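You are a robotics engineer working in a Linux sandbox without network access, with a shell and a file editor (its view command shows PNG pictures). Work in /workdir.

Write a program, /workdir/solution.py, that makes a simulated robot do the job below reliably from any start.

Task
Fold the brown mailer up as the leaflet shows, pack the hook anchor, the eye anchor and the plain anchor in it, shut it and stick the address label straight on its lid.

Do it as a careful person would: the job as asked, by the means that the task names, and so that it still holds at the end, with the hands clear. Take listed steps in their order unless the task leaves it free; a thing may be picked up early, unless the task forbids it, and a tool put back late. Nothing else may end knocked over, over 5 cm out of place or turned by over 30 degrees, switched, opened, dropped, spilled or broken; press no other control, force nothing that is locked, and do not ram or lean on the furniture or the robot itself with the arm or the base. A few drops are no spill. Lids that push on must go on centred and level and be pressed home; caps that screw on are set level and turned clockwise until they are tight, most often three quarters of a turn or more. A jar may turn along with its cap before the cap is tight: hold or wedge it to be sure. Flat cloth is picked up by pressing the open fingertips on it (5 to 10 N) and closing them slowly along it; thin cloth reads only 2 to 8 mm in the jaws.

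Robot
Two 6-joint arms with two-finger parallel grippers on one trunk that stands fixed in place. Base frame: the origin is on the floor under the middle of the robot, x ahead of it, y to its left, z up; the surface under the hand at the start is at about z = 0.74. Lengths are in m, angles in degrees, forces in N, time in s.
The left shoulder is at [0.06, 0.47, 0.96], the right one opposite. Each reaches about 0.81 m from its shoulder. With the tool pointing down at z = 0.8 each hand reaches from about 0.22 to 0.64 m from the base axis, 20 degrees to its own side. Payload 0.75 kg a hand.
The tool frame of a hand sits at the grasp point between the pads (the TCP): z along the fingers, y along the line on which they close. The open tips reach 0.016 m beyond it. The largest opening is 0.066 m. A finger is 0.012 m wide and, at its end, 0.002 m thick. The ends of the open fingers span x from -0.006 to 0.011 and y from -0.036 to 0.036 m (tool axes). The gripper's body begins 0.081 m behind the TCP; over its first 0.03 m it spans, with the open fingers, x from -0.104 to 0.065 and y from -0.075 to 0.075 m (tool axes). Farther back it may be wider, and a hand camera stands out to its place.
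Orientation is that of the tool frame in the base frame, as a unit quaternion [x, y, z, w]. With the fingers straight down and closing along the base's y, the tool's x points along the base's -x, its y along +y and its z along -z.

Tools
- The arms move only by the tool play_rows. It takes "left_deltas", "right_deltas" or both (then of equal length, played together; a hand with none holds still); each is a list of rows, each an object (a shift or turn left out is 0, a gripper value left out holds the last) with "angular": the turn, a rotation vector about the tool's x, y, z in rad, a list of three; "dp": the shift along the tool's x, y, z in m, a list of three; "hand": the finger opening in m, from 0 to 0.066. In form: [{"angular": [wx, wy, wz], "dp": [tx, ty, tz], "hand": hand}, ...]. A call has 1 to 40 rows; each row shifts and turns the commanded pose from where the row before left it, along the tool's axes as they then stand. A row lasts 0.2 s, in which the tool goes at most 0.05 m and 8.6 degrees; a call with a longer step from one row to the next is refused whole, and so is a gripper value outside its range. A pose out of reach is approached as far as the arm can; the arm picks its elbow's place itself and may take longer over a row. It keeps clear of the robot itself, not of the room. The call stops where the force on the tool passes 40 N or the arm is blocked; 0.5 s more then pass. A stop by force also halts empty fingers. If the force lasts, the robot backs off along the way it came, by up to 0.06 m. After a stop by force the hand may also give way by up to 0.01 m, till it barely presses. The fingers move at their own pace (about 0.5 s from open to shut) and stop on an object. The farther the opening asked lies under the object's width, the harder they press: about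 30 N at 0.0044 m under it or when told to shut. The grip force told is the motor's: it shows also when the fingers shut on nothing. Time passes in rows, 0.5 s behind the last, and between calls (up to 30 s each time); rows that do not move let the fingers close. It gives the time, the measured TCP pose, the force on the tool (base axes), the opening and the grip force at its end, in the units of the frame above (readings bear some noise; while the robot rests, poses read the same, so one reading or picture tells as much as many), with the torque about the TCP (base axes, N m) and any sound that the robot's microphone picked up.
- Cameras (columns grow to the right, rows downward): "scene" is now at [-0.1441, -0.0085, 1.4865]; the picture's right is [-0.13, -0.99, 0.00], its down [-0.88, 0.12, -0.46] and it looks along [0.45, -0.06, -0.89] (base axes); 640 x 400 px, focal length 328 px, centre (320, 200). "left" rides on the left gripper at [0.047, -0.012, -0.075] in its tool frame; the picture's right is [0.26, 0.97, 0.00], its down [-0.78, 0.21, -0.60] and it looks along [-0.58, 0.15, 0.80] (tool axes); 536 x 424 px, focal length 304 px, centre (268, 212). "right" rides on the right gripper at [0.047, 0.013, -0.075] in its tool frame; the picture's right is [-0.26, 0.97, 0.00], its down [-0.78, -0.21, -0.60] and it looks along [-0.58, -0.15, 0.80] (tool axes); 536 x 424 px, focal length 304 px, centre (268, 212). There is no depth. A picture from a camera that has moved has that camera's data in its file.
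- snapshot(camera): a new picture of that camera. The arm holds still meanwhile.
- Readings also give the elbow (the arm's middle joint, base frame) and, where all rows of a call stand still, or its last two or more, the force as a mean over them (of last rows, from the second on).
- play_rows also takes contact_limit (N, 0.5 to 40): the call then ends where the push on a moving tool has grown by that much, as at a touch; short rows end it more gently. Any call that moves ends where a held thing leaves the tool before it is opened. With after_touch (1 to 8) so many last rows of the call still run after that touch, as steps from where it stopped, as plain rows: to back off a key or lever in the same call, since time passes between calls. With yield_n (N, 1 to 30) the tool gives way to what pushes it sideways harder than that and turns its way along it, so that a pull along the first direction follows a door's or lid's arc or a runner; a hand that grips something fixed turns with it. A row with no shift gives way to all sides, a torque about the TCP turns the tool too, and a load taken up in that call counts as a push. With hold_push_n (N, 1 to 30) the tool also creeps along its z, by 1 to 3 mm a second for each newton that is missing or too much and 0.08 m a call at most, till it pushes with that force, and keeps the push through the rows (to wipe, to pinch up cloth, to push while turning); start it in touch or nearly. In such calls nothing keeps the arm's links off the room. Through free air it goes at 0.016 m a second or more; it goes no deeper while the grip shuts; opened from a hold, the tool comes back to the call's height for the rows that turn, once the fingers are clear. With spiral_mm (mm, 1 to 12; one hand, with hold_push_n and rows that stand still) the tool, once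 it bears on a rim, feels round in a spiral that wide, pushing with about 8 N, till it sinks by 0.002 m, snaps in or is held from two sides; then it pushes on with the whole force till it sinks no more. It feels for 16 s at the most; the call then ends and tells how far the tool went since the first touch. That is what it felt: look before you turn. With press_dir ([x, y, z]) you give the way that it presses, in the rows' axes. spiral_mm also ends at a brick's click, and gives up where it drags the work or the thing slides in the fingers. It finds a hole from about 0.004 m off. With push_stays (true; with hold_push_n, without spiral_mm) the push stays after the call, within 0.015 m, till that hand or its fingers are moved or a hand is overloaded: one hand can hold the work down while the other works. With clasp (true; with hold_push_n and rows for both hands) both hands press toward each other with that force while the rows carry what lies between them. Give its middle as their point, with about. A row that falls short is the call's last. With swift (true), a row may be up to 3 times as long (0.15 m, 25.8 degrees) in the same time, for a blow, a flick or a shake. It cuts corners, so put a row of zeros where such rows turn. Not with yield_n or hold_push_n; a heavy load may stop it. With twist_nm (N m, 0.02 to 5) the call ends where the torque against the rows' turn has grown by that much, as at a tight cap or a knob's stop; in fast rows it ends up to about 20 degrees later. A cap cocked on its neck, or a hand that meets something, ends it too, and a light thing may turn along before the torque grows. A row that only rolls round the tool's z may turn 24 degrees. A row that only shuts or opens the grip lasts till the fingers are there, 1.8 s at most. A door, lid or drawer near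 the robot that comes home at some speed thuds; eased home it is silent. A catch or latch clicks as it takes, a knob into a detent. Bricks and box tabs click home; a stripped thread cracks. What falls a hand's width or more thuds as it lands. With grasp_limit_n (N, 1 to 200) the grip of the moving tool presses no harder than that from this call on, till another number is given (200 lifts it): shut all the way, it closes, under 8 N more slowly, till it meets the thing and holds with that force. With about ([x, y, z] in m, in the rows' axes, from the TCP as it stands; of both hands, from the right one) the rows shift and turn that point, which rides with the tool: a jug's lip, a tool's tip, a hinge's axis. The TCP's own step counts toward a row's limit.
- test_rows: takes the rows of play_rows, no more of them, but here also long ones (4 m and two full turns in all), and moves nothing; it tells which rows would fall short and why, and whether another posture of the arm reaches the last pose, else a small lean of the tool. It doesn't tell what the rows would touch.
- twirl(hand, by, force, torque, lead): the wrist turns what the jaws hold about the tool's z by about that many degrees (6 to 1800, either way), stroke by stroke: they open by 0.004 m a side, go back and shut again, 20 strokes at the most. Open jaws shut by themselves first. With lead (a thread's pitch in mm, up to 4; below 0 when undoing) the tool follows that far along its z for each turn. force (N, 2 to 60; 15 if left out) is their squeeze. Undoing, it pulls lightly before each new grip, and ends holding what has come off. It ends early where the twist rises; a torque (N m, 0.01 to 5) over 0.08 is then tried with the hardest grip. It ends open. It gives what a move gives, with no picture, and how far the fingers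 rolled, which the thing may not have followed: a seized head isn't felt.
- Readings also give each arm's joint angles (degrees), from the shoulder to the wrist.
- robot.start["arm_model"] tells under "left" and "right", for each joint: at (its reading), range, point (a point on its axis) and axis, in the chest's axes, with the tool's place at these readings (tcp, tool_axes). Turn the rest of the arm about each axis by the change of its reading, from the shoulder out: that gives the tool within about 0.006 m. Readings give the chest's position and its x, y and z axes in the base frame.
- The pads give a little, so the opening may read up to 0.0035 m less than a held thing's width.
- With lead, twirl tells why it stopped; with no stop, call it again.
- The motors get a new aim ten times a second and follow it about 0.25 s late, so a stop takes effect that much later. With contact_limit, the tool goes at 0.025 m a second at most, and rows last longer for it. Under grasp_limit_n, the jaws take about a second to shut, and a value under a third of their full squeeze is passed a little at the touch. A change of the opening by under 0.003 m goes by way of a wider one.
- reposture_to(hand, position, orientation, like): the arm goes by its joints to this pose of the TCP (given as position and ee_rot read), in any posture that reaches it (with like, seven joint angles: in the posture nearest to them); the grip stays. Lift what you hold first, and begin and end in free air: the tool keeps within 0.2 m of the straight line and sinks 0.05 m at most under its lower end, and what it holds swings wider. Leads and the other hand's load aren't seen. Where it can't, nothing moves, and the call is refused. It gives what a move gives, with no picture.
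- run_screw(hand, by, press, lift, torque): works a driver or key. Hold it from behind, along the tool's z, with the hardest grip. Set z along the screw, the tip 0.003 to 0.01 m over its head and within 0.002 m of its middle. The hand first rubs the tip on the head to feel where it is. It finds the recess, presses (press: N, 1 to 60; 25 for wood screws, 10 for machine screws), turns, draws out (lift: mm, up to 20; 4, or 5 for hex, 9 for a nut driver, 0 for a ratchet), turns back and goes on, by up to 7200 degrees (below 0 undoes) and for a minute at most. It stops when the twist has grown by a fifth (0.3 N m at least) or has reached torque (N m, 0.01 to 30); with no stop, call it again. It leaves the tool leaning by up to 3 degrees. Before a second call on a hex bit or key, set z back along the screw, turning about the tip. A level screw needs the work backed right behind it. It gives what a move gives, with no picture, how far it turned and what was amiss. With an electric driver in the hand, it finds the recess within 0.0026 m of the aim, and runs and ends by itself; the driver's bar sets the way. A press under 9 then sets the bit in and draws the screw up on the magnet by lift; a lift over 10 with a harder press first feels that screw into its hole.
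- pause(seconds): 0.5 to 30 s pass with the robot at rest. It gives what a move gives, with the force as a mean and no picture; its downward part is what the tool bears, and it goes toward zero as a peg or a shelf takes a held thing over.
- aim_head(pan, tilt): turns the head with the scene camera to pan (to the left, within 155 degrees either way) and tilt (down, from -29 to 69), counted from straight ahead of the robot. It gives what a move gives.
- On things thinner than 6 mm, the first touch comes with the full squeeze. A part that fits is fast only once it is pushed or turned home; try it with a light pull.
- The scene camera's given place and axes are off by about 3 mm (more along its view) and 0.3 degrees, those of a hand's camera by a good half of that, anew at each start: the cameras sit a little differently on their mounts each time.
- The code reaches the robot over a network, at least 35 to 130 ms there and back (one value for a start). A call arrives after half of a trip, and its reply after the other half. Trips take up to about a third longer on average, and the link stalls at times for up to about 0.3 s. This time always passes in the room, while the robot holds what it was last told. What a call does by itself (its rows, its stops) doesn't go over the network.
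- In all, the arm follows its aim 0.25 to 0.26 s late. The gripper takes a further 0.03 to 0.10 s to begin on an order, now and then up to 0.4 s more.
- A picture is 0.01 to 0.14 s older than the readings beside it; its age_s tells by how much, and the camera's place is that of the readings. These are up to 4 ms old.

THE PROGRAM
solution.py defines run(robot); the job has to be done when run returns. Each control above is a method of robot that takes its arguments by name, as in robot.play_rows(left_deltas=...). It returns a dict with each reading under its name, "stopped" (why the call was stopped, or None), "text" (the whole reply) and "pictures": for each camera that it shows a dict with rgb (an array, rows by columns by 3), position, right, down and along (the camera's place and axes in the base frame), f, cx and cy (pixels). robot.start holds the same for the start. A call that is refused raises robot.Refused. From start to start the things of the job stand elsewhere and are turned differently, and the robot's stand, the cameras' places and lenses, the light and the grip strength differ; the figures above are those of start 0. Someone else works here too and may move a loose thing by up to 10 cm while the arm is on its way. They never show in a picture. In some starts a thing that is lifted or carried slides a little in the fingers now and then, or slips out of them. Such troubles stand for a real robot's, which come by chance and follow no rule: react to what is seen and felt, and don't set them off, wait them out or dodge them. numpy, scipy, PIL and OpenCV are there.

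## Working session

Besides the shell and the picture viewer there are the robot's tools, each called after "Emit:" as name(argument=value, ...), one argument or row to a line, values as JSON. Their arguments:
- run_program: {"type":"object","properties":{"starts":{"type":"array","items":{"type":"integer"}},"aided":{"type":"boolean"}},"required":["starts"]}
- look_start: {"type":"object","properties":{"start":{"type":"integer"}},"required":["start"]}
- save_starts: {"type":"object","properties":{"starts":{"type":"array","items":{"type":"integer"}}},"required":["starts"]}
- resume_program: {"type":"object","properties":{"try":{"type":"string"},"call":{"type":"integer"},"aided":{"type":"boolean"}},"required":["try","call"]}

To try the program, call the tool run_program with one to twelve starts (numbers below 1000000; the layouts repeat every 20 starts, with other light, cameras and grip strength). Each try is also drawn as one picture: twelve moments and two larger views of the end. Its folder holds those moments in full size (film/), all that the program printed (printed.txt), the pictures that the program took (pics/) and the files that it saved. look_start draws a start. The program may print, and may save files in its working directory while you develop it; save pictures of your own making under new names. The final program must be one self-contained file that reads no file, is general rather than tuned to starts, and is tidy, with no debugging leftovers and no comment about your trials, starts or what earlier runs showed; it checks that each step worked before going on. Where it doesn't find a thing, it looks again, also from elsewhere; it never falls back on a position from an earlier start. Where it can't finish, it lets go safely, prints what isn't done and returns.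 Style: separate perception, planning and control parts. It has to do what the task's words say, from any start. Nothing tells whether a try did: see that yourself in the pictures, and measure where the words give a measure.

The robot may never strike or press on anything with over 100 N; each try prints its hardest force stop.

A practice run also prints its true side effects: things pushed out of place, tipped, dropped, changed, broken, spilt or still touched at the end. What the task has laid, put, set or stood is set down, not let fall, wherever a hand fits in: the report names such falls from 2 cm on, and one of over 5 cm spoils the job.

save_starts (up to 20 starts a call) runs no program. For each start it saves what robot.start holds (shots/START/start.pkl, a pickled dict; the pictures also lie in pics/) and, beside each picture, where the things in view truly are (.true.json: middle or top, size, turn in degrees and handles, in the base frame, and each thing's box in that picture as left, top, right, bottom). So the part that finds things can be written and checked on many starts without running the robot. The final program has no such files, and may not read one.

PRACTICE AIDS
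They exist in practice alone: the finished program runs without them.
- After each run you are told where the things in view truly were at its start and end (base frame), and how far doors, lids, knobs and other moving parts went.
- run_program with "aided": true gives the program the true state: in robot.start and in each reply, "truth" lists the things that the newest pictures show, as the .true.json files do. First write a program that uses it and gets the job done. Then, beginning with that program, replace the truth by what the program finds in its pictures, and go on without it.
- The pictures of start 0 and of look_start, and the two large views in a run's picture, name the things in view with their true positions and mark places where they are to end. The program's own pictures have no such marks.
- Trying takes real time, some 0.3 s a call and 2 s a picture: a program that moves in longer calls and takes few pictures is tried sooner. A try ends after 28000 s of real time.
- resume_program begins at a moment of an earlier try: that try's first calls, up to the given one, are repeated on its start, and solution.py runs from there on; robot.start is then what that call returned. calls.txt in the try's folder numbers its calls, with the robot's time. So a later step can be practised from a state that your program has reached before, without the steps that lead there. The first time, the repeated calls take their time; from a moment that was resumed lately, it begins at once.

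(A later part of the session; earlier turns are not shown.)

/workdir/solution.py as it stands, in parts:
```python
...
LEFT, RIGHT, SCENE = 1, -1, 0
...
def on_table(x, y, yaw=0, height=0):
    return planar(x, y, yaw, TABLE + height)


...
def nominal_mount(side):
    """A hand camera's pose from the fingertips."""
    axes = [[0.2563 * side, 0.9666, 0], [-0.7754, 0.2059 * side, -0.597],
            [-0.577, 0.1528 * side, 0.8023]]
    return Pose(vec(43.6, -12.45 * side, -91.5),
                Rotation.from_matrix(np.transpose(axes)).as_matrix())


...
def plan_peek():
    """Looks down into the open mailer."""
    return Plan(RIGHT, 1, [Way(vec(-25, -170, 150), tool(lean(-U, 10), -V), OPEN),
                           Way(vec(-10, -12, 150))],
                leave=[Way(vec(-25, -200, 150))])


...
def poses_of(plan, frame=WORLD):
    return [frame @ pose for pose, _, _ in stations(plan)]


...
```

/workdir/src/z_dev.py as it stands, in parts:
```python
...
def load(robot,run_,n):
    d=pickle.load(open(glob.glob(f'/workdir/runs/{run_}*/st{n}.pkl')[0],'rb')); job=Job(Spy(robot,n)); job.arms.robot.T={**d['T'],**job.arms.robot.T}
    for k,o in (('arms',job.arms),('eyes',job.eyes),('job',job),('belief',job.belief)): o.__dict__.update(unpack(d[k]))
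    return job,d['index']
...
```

Emit:
run_program(
  starts=[572,573,574,575,576,577,578,579,580,581,583,584],
)

```text
start 572: the program ran to its end; ended at 1007 s after 404 calls; force stops 0; side effects: none; picture: runs/078_start572/film.png
truly, at the start (base frame, m): brown mailer middle [0.31, 0.018, 0.741], turned -84.0 degrees; hook anchor middle [0.396, -0.319, 0.755], turned -90.0 degrees; brown mailer inside top [0.314, 0.019, 0.743], turned -84.0 degrees; eye anchor middle [0.461, -0.319, 0.755], turned -90.0 degrees; plain anchor middle [0.527, -0.3, 0.756], turned -90.0 degrees; address label middle [0.512, 0.29, 0.815], turned -96.0 degrees; brown mailer right inner wall middle [0.331, -0.172, 0.741], turned to 0.0 degrees (shut 90.0, open 0.0); brown mailer right wall top middle [0.327, -0.141, 0.741], turned to 0.0 degrees (shut 90.0, open 0.0); brown mailer right outer wall middle [0.324, -0.108, 0.741], turned to -0.0 degrees (shut 90.0, open 0.0); orange sample tray middle [0.46, -0.315, 0.748], turned -90.0 degrees; brown mailer right back ear middle [0.407, -0.092, 0.741], turned to 0.0 degrees (shut 90.0, open 0.0); brown mailer right front ear middle [0.239, -0.11, 0.741], turned to -0.0 degrees (shut 90.0, open 0.0); brown mailer front wall middle [0.225, 0.009, 0.741], turned to 0.0 degrees (shut 90.0, open 0.0); brown mailer left outer wall middle [0.296, 0.145, 0.741], turned to -0.0 degrees (shut 90.0, open 0.0); brown mailer left front ear middle [0.213, 0.128, 0.741], turned to -0.0 degrees (shut 90.0, open 0.0); brown mailer left wall top middle [0.292, 0.177, 0.741], turned to 0.0 degrees (shut 90.0, open 0.0)
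truly, at the end (base frame, m): address label middle [0.386, -0.047, 0.799], turned -91.0 degrees; orange sample tray middle [0.459, -0.315, 0.748], turned -90.0 degrees; teal t-shirt middle [0.577, 0.519, 0.777]; label feeder middle [0.555, 0.286, 0.777], turned -96.0 degrees; blue shorts middle [0.582, -0.509, 0.772]; brown mailer right wall top middle [0.389, -0.123, 0.8], turned to 80.8 degrees (shut 90.0, open 0.0); brown mailer right inner wall middle [0.389, -0.119, 0.772], turned to 98.4 degrees (shut 90.0, open 0.0); brown mailer left wall top middle [0.393, 0.068, 0.8], turned to 84.3 degrees (shut 90.0, open 0.0); brown mailer left inner wall middle [0.393, 0.064, 0.772], turned to 95.0 degrees (shut 90.0, open 0.0)
truly, parts that move: brown mailer right inner wall turns from 90 (shut) to 0 (open) degrees: 0 at the start, 0 to 110.6 on the way, 98.4 at the end; brown mailer right wall top turns from 90 (shut) to 0 (open) degrees: 0 at the start, 0 to 80.9 on the way, 80.8 at the end; brown mailer right outer wall turns from 90 (shut) to 0 (open) degrees: -0 at the start, -0.2 to 90.4 on the way, 89.6 at the end; brown mailer right back ear turns from 90 (shut) to 0 (open) degrees: 0 at the start, -20.8 to 142.1 on the way, 89.5 at the end; brown mailer right front ear turns from 90 (shut) to 0 (open) degrees: -0 at the start, -20.5 to 153.7 on the way, 89.5 at the end; brown mailer front wall turns from 90 (shut) to 0 (open) degrees: 0 at the start, 0 to 145.1 on the way, 84.8 at the end; brown mailer left outer wall turns from 90 (shut) to 0 (open) degrees: -0 at the start, -0.2 to 90.4 on the way, 89.5 at the end; brown mailer left front ear turns from 90 (shut) to 0 (open) degrees: -0 at the start, -24.4 to 149 on the way, 89.5 at the end

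start 573: the program ran to its end; ended at 1045 s after 401 calls; force stops 0; side effects: none; picture: runs/078_start573/film.png
truly, at the start (base frame, m): brown mailer middle [0.346, -0.023, 0.741], turned -105.0 degrees; hook anchor middle [0.396, -0.319, 0.755], turned -90.0 degrees; brown mailer inside top [0.35, -0.024, 0.743], turned -105.0 degrees; eye anchor middle [0.461, -0.319, 0.755], turned -90.0 degrees; plain anchor middle [0.527, -0.3, 0.756], turned -90.0 degrees; address label middle [0.46, 0.323, 0.815], turned -117.0 degrees; brown mailer left outer wall middle [0.38, 0.1, 0.741], turned to -0.0 degrees (shut 90.0, open 0.0); brown mailer left front ear middle [0.297, 0.115, 0.741], turned to -0.0 degrees (shut 90.0, open 0.0); brown mailer left wall top middle [0.389, 0.131, 0.741], turned to 0.0 degrees (shut 90.0, open 0.0); brown mailer front wall middle [0.264, 0.0, 0.741], turned to 0.0 degrees (shut 90.0, open 0.0); brown mailer left back ear middle [0.459, 0.07, 0.741], turned to 0.0 degrees (shut 90.0, open 0.0); brown mailer left inner wall middle [0.397, 0.162, 0.741], turned to 0.0 degrees (shut 90.0, open 0.0); brown mailer back wall middle [0.428, -0.045, 0.741], turned to -0.0 degrees (shut 90.0, open 0.0); brown mailer left lid wing middle [0.539, 0.036, 0.741], turned to 0.0 degrees (shut 90.0, open 0.0); orange sample tray middle [0.46, -0.315, 0.748], turned -90.0 degrees; brown mailer right outer wall middle [0.312, -0.145, 0.741], turned to -0.0 degrees (shut 90.0, open 0.0)
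truly, at the end (base frame, m): address label middle [0.384, -0.041, 0.799], turned -92.0 degrees; orange sample tray middle [0.459, -0.315, 0.748], turned -90.0 degrees; label feeder middle [0.498, 0.304, 0.777], turned -117.0 degrees; blue shorts middle [0.582, -0.509, 0.772]; teal t-shirt middle [0.577, 0.519, 0.777]; brown mailer right wall top middle [0.388, -0.118, 0.8], turned to 89.9 degrees (shut 90.0, open 0.0); brown mailer right inner wall middle [0.388, -0.114, 0.771], turned to 89.4 degrees (shut 90.0, open 0.0); brown mailer left wall top middle [0.389, 0.073, 0.8], turned to 80.0 degrees (shut 90.0, open 0.0); brown mailer left inner wall middle [0.389, 0.069, 0.772], turned to 99.2 degrees (shut 90.0, open 0.0)
truly, parts that move: brown mailer left outer wall turns from 90 (shut) to 0 (open) degrees: -0 at the start, -0.2 to 90.4 on the way, 89.6 at the end; brown mailer left front ear turns from 90 (shut) to 0 (open) degrees: -0 at the start, -25 to 150.3 on the way, 89.5 at the end; brown mailer left wall top turns from 90 (shut) to 0 (open) degrees: 0 at the start, -0.2 to 80 on the way, 80 at the end; brown mailer front wall turns from 90 (shut) to 0 (open) degrees: 0 at the start, 0 to 145.3 on the way, 84.9 at the end; brown mailer left back ear turns from 90 (shut) to 0 (open) degrees: 0 at the start, -14.2 to 153.3 on the way, 89.5 at the end; brown mailer left inner wall turns from 90 (shut) to 0 (open) degrees: 0 at the start, 0 to 109.9 on the way, 99.2 at the end; brown mailer back wall turns from 90 (shut) to 0 (open) degrees: -0 at the start, -0 to 91.3 on the way, 91.3 at the end; brown mailer left lid wing turns from 90 (shut) to 0 (open) degrees: 0 at the start, 0 to 172 on the way, 98.3 at the end

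start 574: the program ran to its end; ended at 1031 s after 412 calls; force stops 0; side effects: none; picture: runs/078_start574/film.png
truly, at the start (base frame, m): brown mailer middle [0.303, -0.048, 0.741], turned -66.0 degrees; hook anchor middle [0.346, -0.369, 0.755], turned -90.0 degrees; brown mailer inside top [0.307, -0.046, 0.743], turned -66.0 degrees; eye anchor middle [0.411, -0.369, 0.755], turned -90.0 degrees; plain anchor middle [0.477, -0.35, 0.756], turned -90.0 degrees; address label middle [0.436, 0.296, 0.815], turned -123.0 degrees; orange sample tray middle [0.41, -0.365, 0.748], turned -90.0 degrees; brown mailer left outer wall middle [0.252, 0.069, 0.741], turned to -0.0 degrees (shut 90.0, open 0.0); brown mailer left back ear middle [0.332, 0.096, 0.741], turned to 0.0 degrees (shut 90.0, open 0.0); brown mailer left wall top middle [0.239, 0.098, 0.741], turned to 0.0 degrees (shut 90.0, open 0.0); brown mailer back wall middle [0.382, -0.013, 0.741], turned to -0.0 degrees (shut 90.0, open 0.0); brown mailer left inner wall middle [0.226, 0.127, 0.741], turned to 0.0 degrees (shut 90.0, open 0.0); brown mailer front wall middle [0.225, -0.082, 0.741], turned to 0.0 degrees (shut 90.0, open 0.0); brown mailer right inner wall middle [0.381, -0.223, 0.741], turned to 0.0 degrees (shut 90.0, open 0.0); brown mailer left lid wing middle [0.416, 0.12, 0.741], turned to 0.0 degrees (shut 90.0, open 0.0); blue shorts middle [0.532, -0.559, 0.772]
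truly, at the end (base frame, m): address label middle [0.391, -0.048, 0.799], turned -92.0 degrees; orange sample tray middle [0.403, -0.366, 0.748], turned -89.0 degrees; teal t-shirt middle [0.527, 0.469, 0.777]; label feeder middle [0.472, 0.273, 0.777], turned -123.0 degrees; blue shorts middle [0.532, -0.559, 0.772]; brown mailer right wall top middle [0.394, -0.12, 0.8], turned to 89.6 degrees (shut 90.0, open 0.0); brown mailer right inner wall middle [0.394, -0.116, 0.771], turned to 89.7 degrees (shut 90.0, open 0.0); brown mailer left wall top middle [0.398, 0.07, 0.8], turned to 81.6 degrees (shut 90.0, open 0.0); brown mailer left inner wall middle [0.398, 0.067, 0.772], turned to 97.6 degrees (shut 90.0, open 0.0)
truly, parts that move: brown mailer left outer wall turns from 90 (shut) to 0 (open) degrees: -0 at the start, -2.5 to 90.4 on the way, 89.6 at the end; brown mailer left back ear turns from 90 (shut) to 0 (open) degrees: 0 at the start, -22.8 to 152.9 on the way, 89.5 at the end; brown mailer left wall top turns from 90 (shut) to 0 (open) degrees: 0 at the start, -0.1 to 81.6 on the way, 81.6 at the end; brown mailer back wall turns from 90 (shut) to 0 (open) degrees: -0 at the start, -0.1 to 91.3 on the way, 91.3 at the end; brown mailer left inner wall turns from 90 (shut) to 0 (open) degrees: 0 at the start, 0 to 109.6 on the way, 97.6 at the end; brown mailer front wall turns from 90 (shut) to 0 (open) degrees: 0 at the start, 0 to 147.7 on the way, 86.6 at the end; brown mailer right inner wall turns from 90 (shut) to 0 (open) degrees: 0 at the start, 0 to 109.7 on the way, 89.7 at the end; brown mailer left lid wing turns from 90 (shut) to 0 (open) degrees: 0 at the start, 0 to 172 on the way, 98.3 at the end

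start 575: the program ran to its end; ended at 1067 s after 436 calls; force stops 0; side effects: none; picture: runs/078_start575/film.png
truly, at the start (base frame, m): brown mailer middle [0.32, -0.047, 0.741], turned -75.0 degrees; hook anchor middle [0.382, -0.371, 0.755], turned -89.0 degrees; brown mailer inside top [0.323, -0.046, 0.743], turned -75.0 degrees; eye anchor middle [0.447, -0.37, 0.755], turned -89.0 degrees; plain anchor middle [0.513, -0.351, 0.756], turned -89.0 degrees; address label middle [0.394, 0.27, 0.815], turned -88.0 degrees; brown mailer left back ear middle [0.37, 0.09, 0.741], turned to 0.0 degrees (shut 90.0, open 0.0); brown mailer left outer wall middle [0.287, 0.076, 0.741], turned to -0.0 degrees (shut 90.0, open 0.0); brown mailer left wall top middle [0.278, 0.107, 0.741], turned to 0.0 degrees (shut 90.0, open 0.0); brown mailer back wall middle [0.402, -0.025, 0.741], turned to -0.0 degrees (shut 90.0, open 0.0); brown mailer left lid wing middle [0.456, 0.101, 0.741], turned to 0.0 degrees (shut 90.0, open 0.0); brown mailer left inner wall middle [0.27, 0.138, 0.741], turned to 0.0 degrees (shut 90.0, open 0.0); brown mailer lid middle [0.483, -0.004, 0.741], turned to -0.0 degrees (shut 90.0, open 0.0); brown mailer left front ear middle [0.207, 0.047, 0.741], turned to -0.0 degrees (shut 90.0, open 0.0); orange sample tray middle [0.447, -0.367, 0.748], turned -89.0 degrees; brown mailer front wall middle [0.237, -0.069, 0.741], turned to 0.0 degrees (shut 90.0, open 0.0)
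truly, at the end (base frame, m): address label middle [0.387, -0.041, 0.799], turned -92.0 degrees; orange sample tray middle [0.446, -0.368, 0.748], turned -89.0 degrees; label feeder middle [0.437, 0.271, 0.777], turned -88.0 degrees; teal t-shirt middle [0.577, 0.469, 0.777]; blue shorts middle [0.582, -0.559, 0.772]; brown mailer right wall top middle [0.388, -0.116, 0.799], turned to 93.0 degrees (shut 90.0, open 0.0); brown mailer right inner wall middle [0.388, -0.112, 0.771], turned to 86.3 degrees (shut 90.0, open 0.0); brown mailer left wall top middle [0.392, 0.075, 0.8], turned to 83.8 degrees (shut 90.0, open 0.0); brown mailer left inner wall middle [0.392, 0.071, 0.772], turned to 95.5 degrees (shut 90.0, open 0.0)
truly, parts that move: brown mailer left back ear turns from 90 (shut) to 0 (open) degrees: 0 at the start, -21.9 to 152 on the way, 89.5 at the end; brown mailer left outer wall turns from 90 (shut) to 0 (open) degrees: -0 at the start, -1.4 to 90.4 on the way, 89.5 at the end; brown mailer left wall top turns from 90 (shut) to 0 (open) degrees: 0 at the start, -0.2 to 83.9 on the way, 83.8 at the end; brown mailer back wall turns from 90 (shut) to 0 (open) degrees: -0 at the start, -0.1 to 91.2 on the way, 91.2 at the end; brown mailer left lid wing turns from 90 (shut) to 0 (open) degrees: 0 at the start, 0 to 172 on the way, 98.5 at the end; brown mailer left inner wall turns from 90 (shut) to 0 (open) degrees: 0 at the start, 0 to 109.7 on the way, 95.5 at the end; brown mailer lid turns from 90 (shut) to 0 (open) degrees: -0 at the start, -1.3 to 93.8 on the way, 91.2 at the end; brown mailer left front ear turns from 90 (shut) to 0 (open) degrees: -0 at the start, -31.6 to 152.6 on the way, 89.5 at the end

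start 576: the program ran to its end; ended at 1021 s after 406 calls; force stops 0; side effects: none; picture: runs/078_start576/film.png
truly, at the start (base frame, m): brown mailer middle [0.335, 0.02, 0.741], turned -83.0 degrees; hook anchor middle [0.628, -0.264, 0.755], turned 100.0 degrees; brown mailer inside top [0.339, 0.021, 0.743], turned -83.0 degrees; eye anchor middle [0.564, -0.275, 0.755], turned 100.0 degrees; plain anchor middle [0.502, -0.305, 0.756], turned 100.0 degrees; address label middle [0.395, 0.322, 0.815], turned -98.0 degrees; brown mailer front wall middle [0.251, 0.009, 0.741], turned to 0.0 degrees (shut 90.0, open 0.0); brown mailer left front ear middle [0.236, 0.128, 0.741], turned to -0.0 degrees (shut 90.0, open 0.0); brown mailer left outer wall middle [0.319, 0.147, 0.741], turned to -0.0 degrees (shut 90.0, open 0.0); brown mailer left wall top middle [0.315, 0.179, 0.741], turned to 0.0 degrees (shut 90.0, open 0.0); brown mailer right inner wall middle [0.36, -0.17, 0.741], turned to 0.0 degrees (shut 90.0, open 0.0); brown mailer right wall top middle [0.356, -0.138, 0.741], turned to 0.0 degrees (shut 90.0, open 0.0); brown mailer back wall middle [0.42, 0.031, 0.741], turned to -0.0 degrees (shut 90.0, open 0.0); brown mailer right front ear middle [0.267, -0.11, 0.741], turned to -0.0 degrees (shut 90.0, open 0.0); brown mailer right outer wall middle [0.352, -0.106, 0.741], turned to -0.0 degrees (shut 90.0, open 0.0); brown mailer left back ear middle [0.403, 0.15, 0.741], turned to 0.0 degrees (shut 90.0, open 0.0)
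truly, at the end (base frame, m): address label middle [0.393, -0.051, 0.799], turned -93.0 degrees; label feeder middle [0.438, 0.316, 0.777], turned -98.0 degrees; teal t-shirt middle [0.577, 0.519, 0.777]; blue shorts middle [0.582, -0.509, 0.772]; brown mailer right wall top middle [0.392, -0.126, 0.8], turned to 88.4 degrees (shut 90.0, open 0.0); orange sample tray middle [0.558, -0.28, 0.748], turned 99.0 degrees; brown mailer right inner wall middle [0.392, -0.122, 0.771], turned to 90.9 degrees (shut 90.0, open 0.0); brown mailer left wall top middle [0.399, 0.064, 0.8], turned to 82.0 degrees (shut 90.0, open 0.0); brown mailer left inner wall middle [0.398, 0.06, 0.772], turned to 97.2 degrees (shut 90.0, open 0.0)
truly, parts that move: brown mailer front wall turns from 90 (shut) to 0 (open) degrees: 0 at the start, 0 to 145.7 on the way, 85.7 at the end; brown mailer left front ear turns from 90 (shut) to 0 (open) degrees: -0 at the start, -26.1 to 148.4 on the way, 89.5 at the end; brown mailer left outer wall turns from 90 (shut) to 0 (open) degrees: -0 at the start, -0.8 to 90.4 on the way, 89.6 at the end; brown mailer left wall top turns from 90 (shut) to 0 (open) degrees: 0 at the start, -0.1 to 82 on the way, 82 at the end; brown mailer right inner wall turns from 90 (shut) to 0 (open) degrees: 0 at the start, 0 to 110.2 on the way, 90.9 at the end; brown mailer right wall top turns from 90 (shut) to 0 (open) degrees: 0 at the start, -0.1 to 88.5 on the way, 88.4 at the end; brown mailer back wall turns from 90 (shut) to 0 (open) degrees: -0 at the start, -0.1 to 91.3 on the way, 91.3 at the end; brown mailer right front ear turns from 90 (shut) to 0 (open) degrees: -0 at the start, -21.7 to 152.7 on the way, 89.5 at the end

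start 577: the program ran to its end; ended at 1056 s after 417 calls; force stops 0; side effects: none; picture: runs/078_start577/film.png
truly, at the start (base frame, m): brown mailer middle [0.291, -0.071, 0.741], turned -81.0 degrees; hook anchor middle [0.418, -0.313, 0.755], turned -93.0 degrees; brown mailer inside top [0.295, -0.071, 0.743], turned -81.0 degrees; eye anchor middle [0.482, -0.317, 0.755], turned -94.0 degrees; plain anchor middle [0.549, -0.302, 0.756], turned -93.0 degrees; address label middle [0.414, 0.286, 0.815], turned -103.0 degrees; brown mailer left back ear middle [0.355, 0.06, 0.741], turned to 0.0 degrees (shut 90.0, open 0.0); brown mailer back wall middle [0.375, -0.058, 0.741], turned to -0.0 degrees (shut 90.0, open 0.0); brown mailer left outer wall middle [0.271, 0.055, 0.741], turned to -0.0 degrees (shut 90.0, open 0.0); brown mailer left lid wing middle [0.442, 0.062, 0.741], turned to 0.0 degrees (shut 90.0, open 0.0); brown mailer left wall top middle [0.266, 0.087, 0.741], turned to 0.0 degrees (shut 90.0, open 0.0); brown mailer lid middle [0.458, -0.045, 0.741], turned to -0.0 degrees (shut 90.0, open 0.0); brown mailer left inner wall middle [0.26, 0.118, 0.741], turned to 0.0 degrees (shut 90.0, open 0.0); brown mailer front wall middle [0.207, -0.085, 0.741], turned to 0.0 degrees (shut 90.0, open 0.0); brown mailer tuck flap middle [0.537, -0.032, 0.741], turned to -0.0 degrees (shut 90.0, open 0.0); brown mailer right back ear middle [0.393, -0.176, 0.741], turned to 0.0 degrees (shut 90.0, open 0.0)
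truly, at the end (base frame, m): address label middle [0.385, -0.047, 0.799], turned -92.0 degrees; label feeder middle [0.456, 0.276, 0.777], turned -103.0 degrees; teal t-shirt middle [0.527, 0.469, 0.777]; orange sample tray middle [0.475, -0.314, 0.748], turned -93.0 degrees; blue shorts middle [0.532, -0.559, 0.772]; brown mailer right wall top middle [0.388, -0.121, 0.799], turned to 92.8 degrees (shut 90.0, open 0.0); brown mailer left wall top middle [0.391, 0.069, 0.8], turned to 83.0 degrees (shut 90.0, open 0.0)
truly, parts that move: brown mailer left back ear turns from 90 (shut) to 0 (open) degrees: 0 at the start, -11.2 to 151 on the way, 89.5 at the end; brown mailer back wall turns from 90 (shut) to 0 (open) degrees: -0 at the start, -0.1 to 91.3 on the way, 91.3 at the end; brown mailer left outer wall turns from 90 (shut) to 0 (open) degrees: -0 at the start, -2.2 to 90.4 on the way, 89.6 at the end; brown mailer left lid wing turns from 90 (shut) to 0 (open) degrees: 0 at the start, 0 to 172 on the way, 98.4 at the end; brown mailer left wall top turns from 90 (shut) to 0 (open) degrees: 0 at the start, -0.1 to 83 on the way, 83 at the end; brown mailer lid turns from 90 (shut) to 0 (open) degrees: -0 at the start, -0.8 to 91.4 on the way, 91.1 at the end; brown mailer left inner wall turns from 90 (shut) to 0 (open) degrees: 0 at the start, 0 to 110.1 on the way, 96.2 at the end; brown mailer front wall turns from 90 (shut) to 0 (open) degrees: 0 at the start, 0 to 147.1 on the way, 86.2 at the end

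start 578: the program ran to its end; ended at 990 s after 402 calls; force stops 0; side effects: none; picture: runs/078_start578/film.png
truly, at the start (base frame, m): brown mailer middle [0.323, -0.007, 0.741], turned -89.0 degrees; hook anchor middle [0.396, -0.319, 0.755], turned -90.0 degrees; brown mailer inside top [0.327, -0.006, 0.743], turned -89.0 degrees; eye anchor middle [0.461, -0.319, 0.755], turned -90.0 degrees; plain anchor middle [0.527, -0.3, 0.756], turned -90.0 degrees; address label middle [0.493, 0.302, 0.815], turned -59.0 degrees; brown mailer left outer wall middle [0.321, 0.121, 0.741], turned to -0.0 degrees (shut 90.0, open 0.0); brown mailer back wall middle [0.408, -0.006, 0.741], turned to -0.0 degrees (shut 90.0, open 0.0); brown mailer left back ear middle [0.406, 0.114, 0.741], turned to 0.0 degrees (shut 90.0, open 0.0); brown mailer left wall top middle [0.321, 0.153, 0.741], turned to 0.0 degrees (shut 90.0, open 0.0); brown mailer front wall middle [0.237, -0.007, 0.741], turned to 0.0 degrees (shut 90.0, open 0.0); brown mailer left front ear middle [0.237, 0.112, 0.741], turned to -0.0 degrees (shut 90.0, open 0.0); brown mailer left inner wall middle [0.321, 0.185, 0.741], turned to 0.0 degrees (shut 90.0, open 0.0); brown mailer lid middle [0.492, -0.005, 0.741], turned to -0.0 degrees (shut 90.0, open 0.0); brown mailer left lid wing middle [0.492, 0.104, 0.741], turned to 0.0 degrees (shut 90.0, open 0.0); brown mailer right inner wall middle [0.325, -0.198, 0.741], turned to 0.0 degrees (shut 90.0, open 0.0)
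truly, at the end (base frame, m): address label middle [0.392, -0.045, 0.799], turned -91.0 degrees; orange sample tray middle [0.459, -0.316, 0.748], turned -90.0 degrees; label feeder middle [0.53, 0.324, 0.777], turned -59.0 degrees; teal t-shirt middle [0.577, 0.519, 0.777]; blue shorts middle [0.582, -0.509, 0.772]; brown mailer right wall top middle [0.394, -0.117, 0.799], turned to 93.1 degrees (shut 90.0, open 0.0); brown mailer right outer wall middle [0.394, -0.12, 0.771], turned to 89.5 degrees (shut 90.0, open 0.0); brown mailer right inner wall middle [0.394, -0.113, 0.771], turned to 86.2 degrees (shut 90.0, open 0.0); brown mailer left wall top middle [0.4, 0.073, 0.8], turned to 87.3 degrees (shut 90.0, open 0.0); brown mailer left outer wall middle [0.4, 0.077, 0.771], turned to 89.5 degrees (shut 90.0, open 0.0); brown mailer left inner wall middle [0.4, 0.069, 0.771], turned to 92.0 degrees (shut 90.0, open 0.0)
truly, parts that move: brown mailer left outer wall turns from 90 (shut) to 0 (open) degrees: -0 at the start, -3.4 to 90.4 on the way, 89.5 at the end; brown mailer back wall turns from 90 (shut) to 0 (open) degrees: -0 at the start, -0 to 91.3 on the way, 91.3 at the end; brown mailer left back ear turns from 90 (shut) to 0 (open) degrees: 0 at the start, -23.9 to 153.4 on the way, 89.5 at the end; brown mailer left wall top turns from 90 (shut) to 0 (open) degrees: 0 at the start, -0.2 to 87.3 on the way, 87.3 at the end; brown mailer front wall turns from 90 (shut) to 0 (open) degrees: 0 at the start, 0 to 147.2 on the way, 86.1 at the end; brown mailer left front ear turns from 90 (shut) to 0 (open) degrees: -0 at the start, -29 to 153.6 on the way, 89.5 at the end; brown mailer left inner wall turns from 90 (shut) to 0 (open) degrees: 0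 at the start, 0 to 109.7 on the way, 92 at the end; brown mailer lid turns from 90 (shut) to 0 (open) degrees: -0 at the start, -1.1 to 91.1 on the way, 91.1 at the end

start 579: the program ran to its end; ended at 1089 s after 434 calls; force stops 0; side effects: none; picture: runs/078_start579/film.png
truly, at the start (base frame, m): brown mailer middle [0.255, -0.074, 0.741], turned -95.0 degrees; hook anchor middle [0.346, -0.319, 0.755], turned -90.0 degrees; brown mailer inside top [0.259, -0.074, 0.743], turned -95.0 degrees; eye anchor middle [0.411, -0.319, 0.755], turned -90.0 degrees; plain anchor middle [0.477, -0.3, 0.756], turned -90.0 degrees; address label middle [0.43, 0.26, 0.815], turned -91.0 degrees; brown mailer left outer wall middle [0.266, 0.053, 0.741], turned to -0.0 degrees (shut 90.0, open 0.0); brown mailer left back ear middle [0.349, 0.038, 0.741], turned to 0.0 degrees (shut 90.0, open 0.0); brown mailer left wall top middle [0.269, 0.086, 0.741], turned to 0.0 degrees (shut 90.0, open 0.0); brown mailer back wall middle [0.34, -0.081, 0.741], turned to -0.0 degrees (shut 90.0, open 0.0); orange sample tray middle [0.41, -0.315, 0.748], turned -90.0 degrees; brown mailer left inner wall middle [0.272, 0.117, 0.741], turned to 0.0 degrees (shut 90.0, open 0.0); brown mailer right back ear middle [0.328, -0.201, 0.741], turned to 0.0 degrees (shut 90.0, open 0.0); brown mailer right inner wall middle [0.237, -0.264, 0.741], turned to 0.0 degrees (shut 90.0, open 0.0); brown mailer right wall top middle [0.24, -0.233, 0.741], turned to 0.0 degrees (shut 90.0, open 0.0); brown mailer left lid wing middle [0.434, 0.019, 0.741], turned to 0.0 degrees (shut 90.0, open 0.0)
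truly, at the end (base frame, m): address label middle [0.385, -0.042, 0.799], turned -92.0 degrees; orange sample tray middle [0.409, -0.313, 0.748], turned -93.0 degrees; blue shorts middle [0.532, -0.509, 0.772]; teal t-shirt middle [0.527, 0.519, 0.777]; label feeder middle [0.473, 0.26, 0.777], turned -91.0 degrees; brown mailer right wall top middle [0.388, -0.117, 0.8], turned to 80.1 degrees (shut 90.0, open 0.0); brown mailer right inner wall middle [0.388, -0.113, 0.772], turned to 99.1 degrees (shut 90.0, open 0.0); brown mailer left wall top middle [0.391, 0.074, 0.799], turned to 91.5 degrees (shut 90.0, open 0.0)
truly, parts that move: brown mailer left outer wall turns from 90 (shut) to 0 (open) degrees: -0 at the start, -1 to 90.4 on the way, 89.5 at the end; brown mailer left back ear turns from 90 (shut) to 0 (open) degrees: 0 at the start, -21.3 to 151.2 on the way, 89.5 at the end; brown mailer left wall top turns from 90 (shut) to 0 (open) degrees: 0 at the start, -0.2 to 91.7 on the way, 91.5 at the end; brown mailer back wall turns from 90 (shut) to 0 (open) degrees: -0 at the start, -0.1 to 91.3 on the way, 91.3 at the end; brown mailer left inner wall turns from 90 (shut) to 0 (open) degrees: 0 at the start, -0.1 to 109.9 on the way, 87.7 at the end; brown mailer right back ear turns from 90 (shut) to 0 (open) degrees: 0 at the start, -21.7 to 150.5 on the way, 89.5 at the end; brown mailer right inner wall turns from 90 (shut) to 0 (open) degrees: 0 at the start, 0 to 110.3 on the way, 99.1 at the end; brown mailer right wall top turns from 90 (shut) to 0 (open) degrees: 0 at the start, 0 to 80.2 on the way, 80.1 at the end

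start 580: the program ran to its end; ended at 1028 s after 411 calls; force stops 0; side effects: none; picture: runs/078_start580/film.png
truly, at the start (base frame, m): brown mailer middle [0.329, 0.023, 0.741], turned -116.0 degrees; hook anchor middle [0.398, -0.319, 0.755], turned -89.0 degrees; brown mailer inside top [0.332, 0.021, 0.743], turned -116.0 degrees; eye anchor middle [0.463, -0.319, 0.755], turned -90.0 degrees; plain anchor middle [0.529, -0.3, 0.756], turned -90.0 degrees; address label middle [0.513, 0.257, 0.815], turned -82.0 degrees; orange sample tray middle [0.462, -0.315, 0.748], turned -90.0 degrees; brown mailer front wall middle [0.252, 0.06, 0.741], turned to 0.0 degrees (shut 90.0, open 0.0); brown mailer right outer wall middle [0.273, -0.092, 0.741], turned to -0.0 degrees (shut 90.0, open 0.0); brown mailer back wall middle [0.406, -0.015, 0.741], turned to -0.0 degrees (shut 90.0, open 0.0); brown mailer right wall top middle [0.258, -0.121, 0.741], turned to 0.0 degrees (shut 90.0, open 0.0); brown mailer left front ear middle [0.306, 0.167, 0.741], turned to -0.0 degrees (shut 90.0, open 0.0); brown mailer left outer wall middle [0.385, 0.137, 0.741], turned to -0.0 degrees (shut 90.0, open 0.0); brown mailer right back ear middle [0.352, -0.122, 0.741], turned to 0.0 degrees (shut 90.0, open 0.0); blue shorts middle [0.582, -0.509, 0.772]; brown mailer right inner wall middle [0.244, -0.149, 0.741], turned to 0.0 degrees (shut 90.0, open 0.0)
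truly, at the end (base frame, m): address label middle [0.377, -0.044, 0.799], turned -92.0 degrees; orange sample tray middle [0.459, -0.317, 0.748], turned -90.0 degrees; blue shorts middle [0.582, -0.509, 0.772]; teal t-shirt middle [0.577, 0.519, 0.777]; label feeder middle [0.556, 0.263, 0.777], turned -82.0 degrees; brown mailer right wall top middle [0.38, -0.118, 0.8], turned to 84.9 degrees (shut 90.0, open 0.0); brown mailer left wall top middle [0.386, 0.073, 0.8], turned to 86.4 degrees (shut 90.0, open 0.0)
truly, parts that move: brown mailer front wall turns from 90 (shut) to 0 (open) degrees: 0 at the start, 0 to 147.6 on the way, 85.6 at the end; brown mailer right outer wall turns from 90 (shut) to 0 (open) degrees: -0 at the start, -0.2 to 90.4 on the way, 89.5 at the end; brown mailer back wall turns from 90 (shut) to 0 (open) degrees: -0 at the start, -0 to 91.3 on the way, 91.3 at the end; brown mailer right wall top turns from 90 (shut) to 0 (open) degrees: 0 at the start, 0 to 85 on the way, 84.9 at the end; brown mailer left front ear turns from 90 (shut) to 0 (open) degrees: -0 at the start, -31 to 145.2 on the way, 89.5 at the end; brown mailer left outer wall turns from 90 (shut) to 0 (open) degrees: -0 at the start, -3.3 to 90.4 on the way, 89.5 at the end; brown mailer right back ear turns from 90 (shut) to 0 (open) degrees: 0 at the start, -25 to 145.7 on the way, 89.5 at the end; brown mailer right inner wall turns from 90 (shut) to 0 (open) degrees: 0 at the start, 0 to 110.2 on the way, 94.4 at the end

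start 581: the program ran to its end; ended at 1046 s after 412 calls; force stops 0; side effects: none; picture: runs/078_start581/film.png
truly, at the start (base frame, m): brown mailer middle [0.25, -0.057, 0.741], turned -83.0 degrees; hook anchor middle [0.346, -0.369, 0.755], turned -90.0 degrees; brown mailer inside top [0.254, -0.057, 0.743], turned -83.0 degrees; eye anchor middle [0.411, -0.369, 0.755], turned -90.0 degrees; plain anchor middle [0.477, -0.35, 0.756], turned -90.0 degrees; address label middle [0.419, 0.263, 0.815], turned -95.0 degrees; brown mailer left back ear middle [0.319, 0.072, 0.741], turned to 0.0 degrees (shut 90.0, open 0.0); brown mailer left outer wall middle [0.235, 0.069, 0.741], turned to -0.0 degrees (shut 90.0, open 0.0); brown mailer back wall middle [0.335, -0.047, 0.741], turned to -0.0 degrees (shut 90.0, open 0.0); brown mailer left wall top middle [0.231, 0.101, 0.741], turned to 0.0 degrees (shut 90.0, open 0.0); brown mailer left lid wing middle [0.406, 0.07, 0.741], turned to 0.0 degrees (shut 90.0, open 0.0); brown mailer left inner wall middle [0.227, 0.133, 0.741], turned to 0.0 degrees (shut 90.0, open 0.0); brown mailer lid middle [0.418, -0.037, 0.741], turned to -0.0 degrees (shut 90.0, open 0.0); orange sample tray middle [0.41, -0.365, 0.748], turned -90.0 degrees; blue shorts middle [0.532, -0.559, 0.772]; brown mailer right back ear middle [0.348, -0.166, 0.741], turned to 0.0 degrees (shut 90.0, open 0.0)
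truly, at the end (base frame, m): address label middle [0.385, -0.04, 0.799], turned -93.0 degrees; orange sample tray middle [0.407, -0.366, 0.748], turned -90.0 degrees; teal t-shirt middle [0.527, 0.469, 0.777]; label feeder middle [0.462, 0.259, 0.777], turned -95.0 degrees; blue shorts middle [0.532, -0.559, 0.772]; brown mailer right wall top middle [0.386, -0.117, 0.8], turned to 85.2 degrees (shut 90.0, open 0.0); brown mailer right inner wall middle [0.386, -0.113, 0.772], turned to 94.0 degrees (shut 90.0, open 0.0); brown mailer left wall top middle [0.394, 0.073, 0.8], turned to 84.5 degrees (shut 90.0, open 0.0); brown mailer left inner wall middle [0.394, 0.069, 0.772], turned to 94.7 degrees (shut 90.0, open 0.0)
truly, parts that move: brown mailer left back ear turns from 90 (shut) to 0 (open) degrees: 0 at the start, -24.4 to 153.7 on the way, 89.5 at the end; brown mailer left outer wall turns from 90 (shut) to 0 (open) degrees: -0 at the start, -3.1 to 90.4 on the way, 89.5 at the end; brown mailer back wall turns from 90 (shut) to 0 (open) degrees: -0 at the start, -0 to 91.3 on the way, 91.3 at the end; brown mailer left wall top turns from 90 (shut) to 0 (open) degrees: 0 at the start, -0.2 to 84.6 on the way, 84.5 at the end; brown mailer left lid wing turns from 90 (shut) to 0 (open) degrees: 0 at the start, 0 to 172 on the way, 98.4 at the end; brown mailer left inner wall turns from 90 (shut) to 0 (open) degrees: 0 at the start, 0 to 110.4 on the way, 94.7 at the end; brown mailer lid turns from 90 (shut) to 0 (open) degrees: -0 at the start, -1 to 91.1 on the way, 91.1 at the end; brown mailer right back ear turns from 90 (shut) to 0 (open) degrees: 0 at the start, -25.6 to 151.1 on the way, 89.5 at the end

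start 583: the program ran to its end; ended at 1052 s after 407 calls; force stops 0; side effects: none; picture: runs/078_start583/film.png
truly, at the start (base frame, m): brown mailer middle [0.285, -0.124, 0.741], turned -71.0 degrees; hook anchor middle [0.452, -0.336, 0.755], turned -99.0 degrees; brown mailer inside top [0.289, -0.122, 0.743], turned -71.0 degrees; eye anchor middle [0.517, -0.345, 0.755], turned -99.0 degrees; plain anchor middle [0.585, -0.337, 0.756], turned -99.0 degrees; address label middle [0.383, 0.292, 0.815], turned -90.0 degrees; brown mailer left back ear middle [0.325, 0.017, 0.741], turned to 0.0 degrees (shut 90.0, open 0.0); brown mailer left lid wing middle [0.41, 0.035, 0.741], turned to 0.0 degrees (shut 90.0, open 0.0); brown mailer left outer wall middle [0.243, -0.003, 0.741], turned to -0.0 degrees (shut 90.0, open 0.0); brown mailer back wall middle [0.366, -0.095, 0.741], turned to -0.0 degrees (shut 90.0, open 0.0); brown mailer left wall top middle [0.232, 0.027, 0.741], turned to 0.0 degrees (shut 90.0, open 0.0); brown mailer lid middle [0.445, -0.068, 0.741], turned to -0.0 degrees (shut 90.0, open 0.0); brown mailer left inner wall middle [0.222, 0.057, 0.741], turned to 0.0 degrees (shut 90.0, open 0.0); brown mailer tuck flap middle [0.521, -0.042, 0.741], turned to -0.0 degrees (shut 90.0, open 0.0); brown mailer right inner wall middle [0.348, -0.305, 0.741], turned to 0.0 degrees (shut 90.0, open 0.0); brown mailer right wall top middle [0.337, -0.275, 0.741], turned to 0.0 degrees (shut 90.0, open 0.0)
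truly, at the end (base frame, m): address label middle [0.394, -0.048, 0.799], turned -94.0 degrees; label feeder middle [0.426, 0.292, 0.777], turned -90.0 degrees; teal t-shirt middle [0.527, 0.469, 0.777]; orange sample tray middle [0.514, -0.343, 0.748], turned -98.0 degrees; blue shorts middle [0.532, -0.559, 0.772]; brown mailer right wall top middle [0.396, -0.121, 0.8], turned to 81.0 degrees (shut 90.0, open 0.0); brown mailer right inner wall middle [0.396, -0.117, 0.772], turned to 98.2 degrees (shut 90.0, open 0.0); brown mailer left wall top middle [0.404, 0.069, 0.8], turned to 80.4 degrees (shut 90.0, open 0.0); brown mailer left inner wall middle [0.404, 0.066, 0.772], turned to 98.8 degrees (shut 90.0, open 0.0)
truly, parts that move: brown mailer left back ear turns from 90 (shut) to 0 (open) degrees: 0 at the start, -11.8 to 151.9 on the way, 89.5 at the end; brown mailer left lid wing turns from 90 (shut) to 0 (open) degrees: 0 at the start, 0 to 172 on the way, 98.4 at the end; brown mailer left outer wall turns from 90 (shut) to 0 (open) degrees: -0 at the start, -2.8 to 90.4 on the way, 89.6 at the end; brown mailer back wall turns from 90 (shut) to 0 (open) degrees: -0 at the start, -0.1 to 91.3 on the way, 91.3 at the end; brown mailer left wall top turns from 90 (shut) to 0 (open) degrees: 0 at the start, -0.2 to 80.4 on the way, 80.4 at the end; brown mailer lid turns from 90 (shut) to 0 (open) degrees: -0 at the start, -1 to 91.1 on the way, 91.1 at the end; brown mailer left inner wall turns from 90 (shut) to 0 (open) degrees: 0 at the start, 0 to 110 on the way, 98.8 at the end; brown mailer tuck flap turns from 90 (shut) to 0 (open) degrees: -0 at the start, -0 to 116.5 on the way, 88.4 at the end

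start 584: the program ran to its end; ended at 1042 s after 429 calls; force stops 0; side effects: none; picture: runs/078_start584/film.png
truly, at the start (base frame, m): brown mailer middle [0.264, -0.036, 0.741], turned -83.0 degrees; hook anchor middle [0.346, -0.369, 0.755], turned -90.0 degrees; brown mailer inside top [0.268, -0.036, 0.743], turned -83.0 degrees; eye anchor middle [0.411, -0.369, 0.755], turned -90.0 degrees; plain anchor middle [0.477, -0.35, 0.756], turned -90.0 degrees; address label middle [0.406, 0.279, 0.815], turned -88.0 degrees; orange sample tray middle [0.41, -0.365, 0.748], turned -90.0 degrees; brown mailer right inner wall middle [0.289, -0.226, 0.741], turned to 0.0 degrees (shut 90.0, open 0.0); brown mailer right wall top middle [0.284, -0.195, 0.741], turned to 0.0 degrees (shut 90.0, open 0.0); brown mailer right outer wall middle [0.28, -0.163, 0.741], turned to -0.0 degrees (shut 90.0, open 0.0); brown mailer left outer wall middle [0.248, 0.09, 0.741], turned to -0.0 degrees (shut 90.0, open 0.0); brown mailer right back ear middle [0.363, -0.144, 0.741], turned to 0.0 degrees (shut 90.0, open 0.0); brown mailer left back ear middle [0.332, 0.093, 0.741], turned to 0.0 degrees (shut 90.0, open 0.0); brown mailer left wall top middle [0.244, 0.122, 0.741], turned to 0.0 degrees (shut 90.0, open 0.0); brown mailer back wall middle [0.349, -0.025, 0.741], turned to -0.0 degrees (shut 90.0, open 0.0); brown mailer left inner wall middle [0.24, 0.154, 0.741], turned to 0.0 degrees (shut 90.0, open 0.0)
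truly, at the end (base frame, m): address label middle [0.39, -0.044, 0.799], turned -91.0 degrees; orange sample tray middle [0.406, -0.366, 0.748], turned -90.0 degrees; label feeder middle [0.449, 0.28, 0.777], turned -88.0 degrees; teal t-shirt middle [0.527, 0.469, 0.777]; blue shorts middle [0.532, -0.559, 0.772]; brown mailer right wall top middle [0.391, -0.12, 0.8], turned to 82.9 degrees (shut 90.0, open 0.0); brown mailer right inner wall middle [0.391, -0.116, 0.772], turned to 96.4 degrees (shut 90.0, open 0.0); brown mailer left wall top middle [0.397, 0.071, 0.799], turned to 91.3 degrees (shut 90.0, open 0.0); brown mailer left inner wall middle [0.397, 0.067, 0.771], turned to 88.0 degrees (shut 90.0, open 0.0)
truly, parts that move: brown mailer right inner wall turns from 90 (shut) to 0 (open) degrees: 0 at the start, 0 to 109.8 on the way, 96.4 at the end; brown mailer right wall top turns from 90 (shut) to 0 (open) degrees: 0 at the start, -0.1 to 82.9 on the way, 82.9 at the end; brown mailer right outer wall turns from 90 (shut) to 0 (open) degrees: -0 at the start, -0.2 to 90.4 on the way, 89.6 at the end; brown mailer left outer wall turns from 90 (shut) to 0 (open) degrees: -0 at the start, -1.5 to 90.4 on the way, 89.5 at the end; brown mailer right back ear turns from 90 (shut) to 0 (open) degrees: 0 at the start, -22 to 149.6 on the way, 89.5 at the end; brown mailer left back ear turns from 90 (shut) to 0 (open) degrees: 0 at the start, -21.2 to 151.2 on the way, 89.5 at the end; brown mailer left wall top turns from 90 (shut) to 0 (open) degrees: 0 at the start, -0.2 to 92.1 on the way, 91.3 at the end; brown mailer back wall turns from 90 (shut) to 0 (open) degrees: -0 at the start, -0.1 to 91.3 on the way, 91.3 at the end
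Trying to raise the back wall: the mailer does not look as expected.
```

```bash
cd /workdir; grep -H . runs/078*/printed.txt; cat > /tmp/c.py <<'E'
import glob,cv2,numpy as np
ends=[];ins=[]
for d in sorted(glob.glob('/workdir/runs/078_*')):
    fs=sorted(glob.glob(d+'/pics/*_right.png')); ends.append(cv2.resize(cv2.imread(fs[-1]),None,fx=.55,fy=.55,interpolation=cv2.INTER_AREA))
cv2.imwrite('/tmp/m.png',np.vstack([np.hstack(ends[:6]),np.hstack(ends[6:])]))
D={572:(-91,389,-123,393,68),573:(-92,388,-118,389,73),574:(-92,394,-120,398,70),575:(-92,388,-116,392,75),576:(-93,392,-126,399,64),577:(-92,388,-121,391,69),578:(-91,394,-117,400,73),579:(-92,388,-117,391,74),580:(-92,380,-118,386,73),581:(-93,386,-117,394,73),583:(-94,396,-121,404,69),584:(-91,391,-120,397,71)}
print({k:round(a+90+np.degrees(np.arctan2(x1-x0,y1-y0)),1) for k,(a,x0,y0,x1,y1) in D.items()})
E
python3 /tmp/c.py
```

```text
runs/078_start584/printed.txt:Trying to raise the back wall: the mailer does not look as expected.
{572: np.float64(0.2), 573: np.float64(-1.7), 574: np.float64(-0.8), 575: np.float64(-0.8), 576: np.float64(-0.9), 577: np.float64(-1.1), 578: np.float64(0.8), 579: np.float64(-1.1), 580: np.float64(-0.2), 581: np.float64(-0.6), 583: np.float64(-1.6), 584: np.float64(0.8)}
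```

View /tmp/m.png

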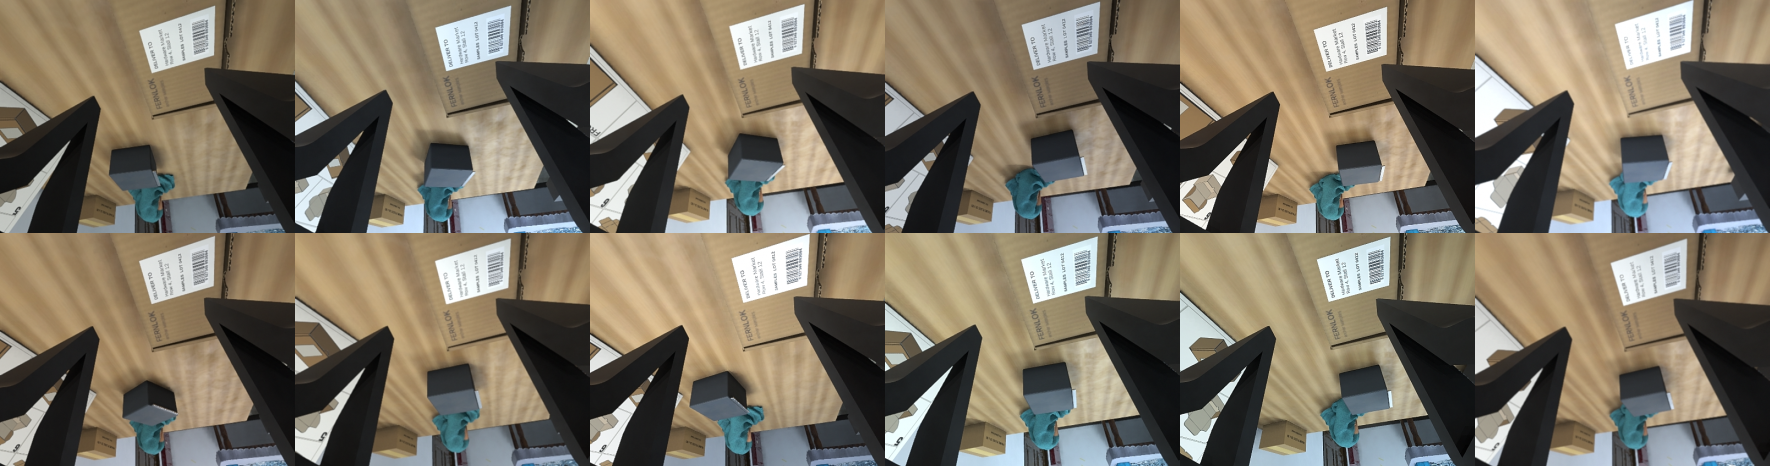

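```bash
cd /workdir; cat > dev/ends.py <<'E'
# ends.py RUN: last look into the open box and the last film frame of each start -> /tmp/m.png
import glob,json,sys
exec(open('/workdir/old/final_078.py').read())
want=poses_of(plan_peek(),on_table(390,-25))[1]@nominal_mount(RIGHT); a=[];b=[]
for d in sorted(glob.glob(f'/workdir/runs/{sys.argv[1]}_*')):
    fs=sorted(glob.glob(d+'/pics/*_right.png')); J=[json.load(open(f[:-3]+'json')) for f in fs]
    hit=[f for f,j in zip(fs,J) if np.linalg.norm(1000*np.array(j['position'])-want.p)<40 and np.array(j['along'])@want.R[:,2]>.97]
    a.append(cv2.resize(cv2.imread(hit[-1] if hit else fs[-1]),(290,230),interpolation=cv2.INTER_AREA)); b.append(cv2.resize(cv2.imread(fs[-1])[:230,200:490],(290,230)))
cv2.imwrite('/tmp/m.png',np.vstack([np.hstack(r) for r in ((a[:6],a[6:])+((b[:6],b[6:]) if len(sys.argv)>2 else ()))]))
E
python3 dev/ends.py 078; cmp solution.py old/final_078.py
```

```text
(no output)
```

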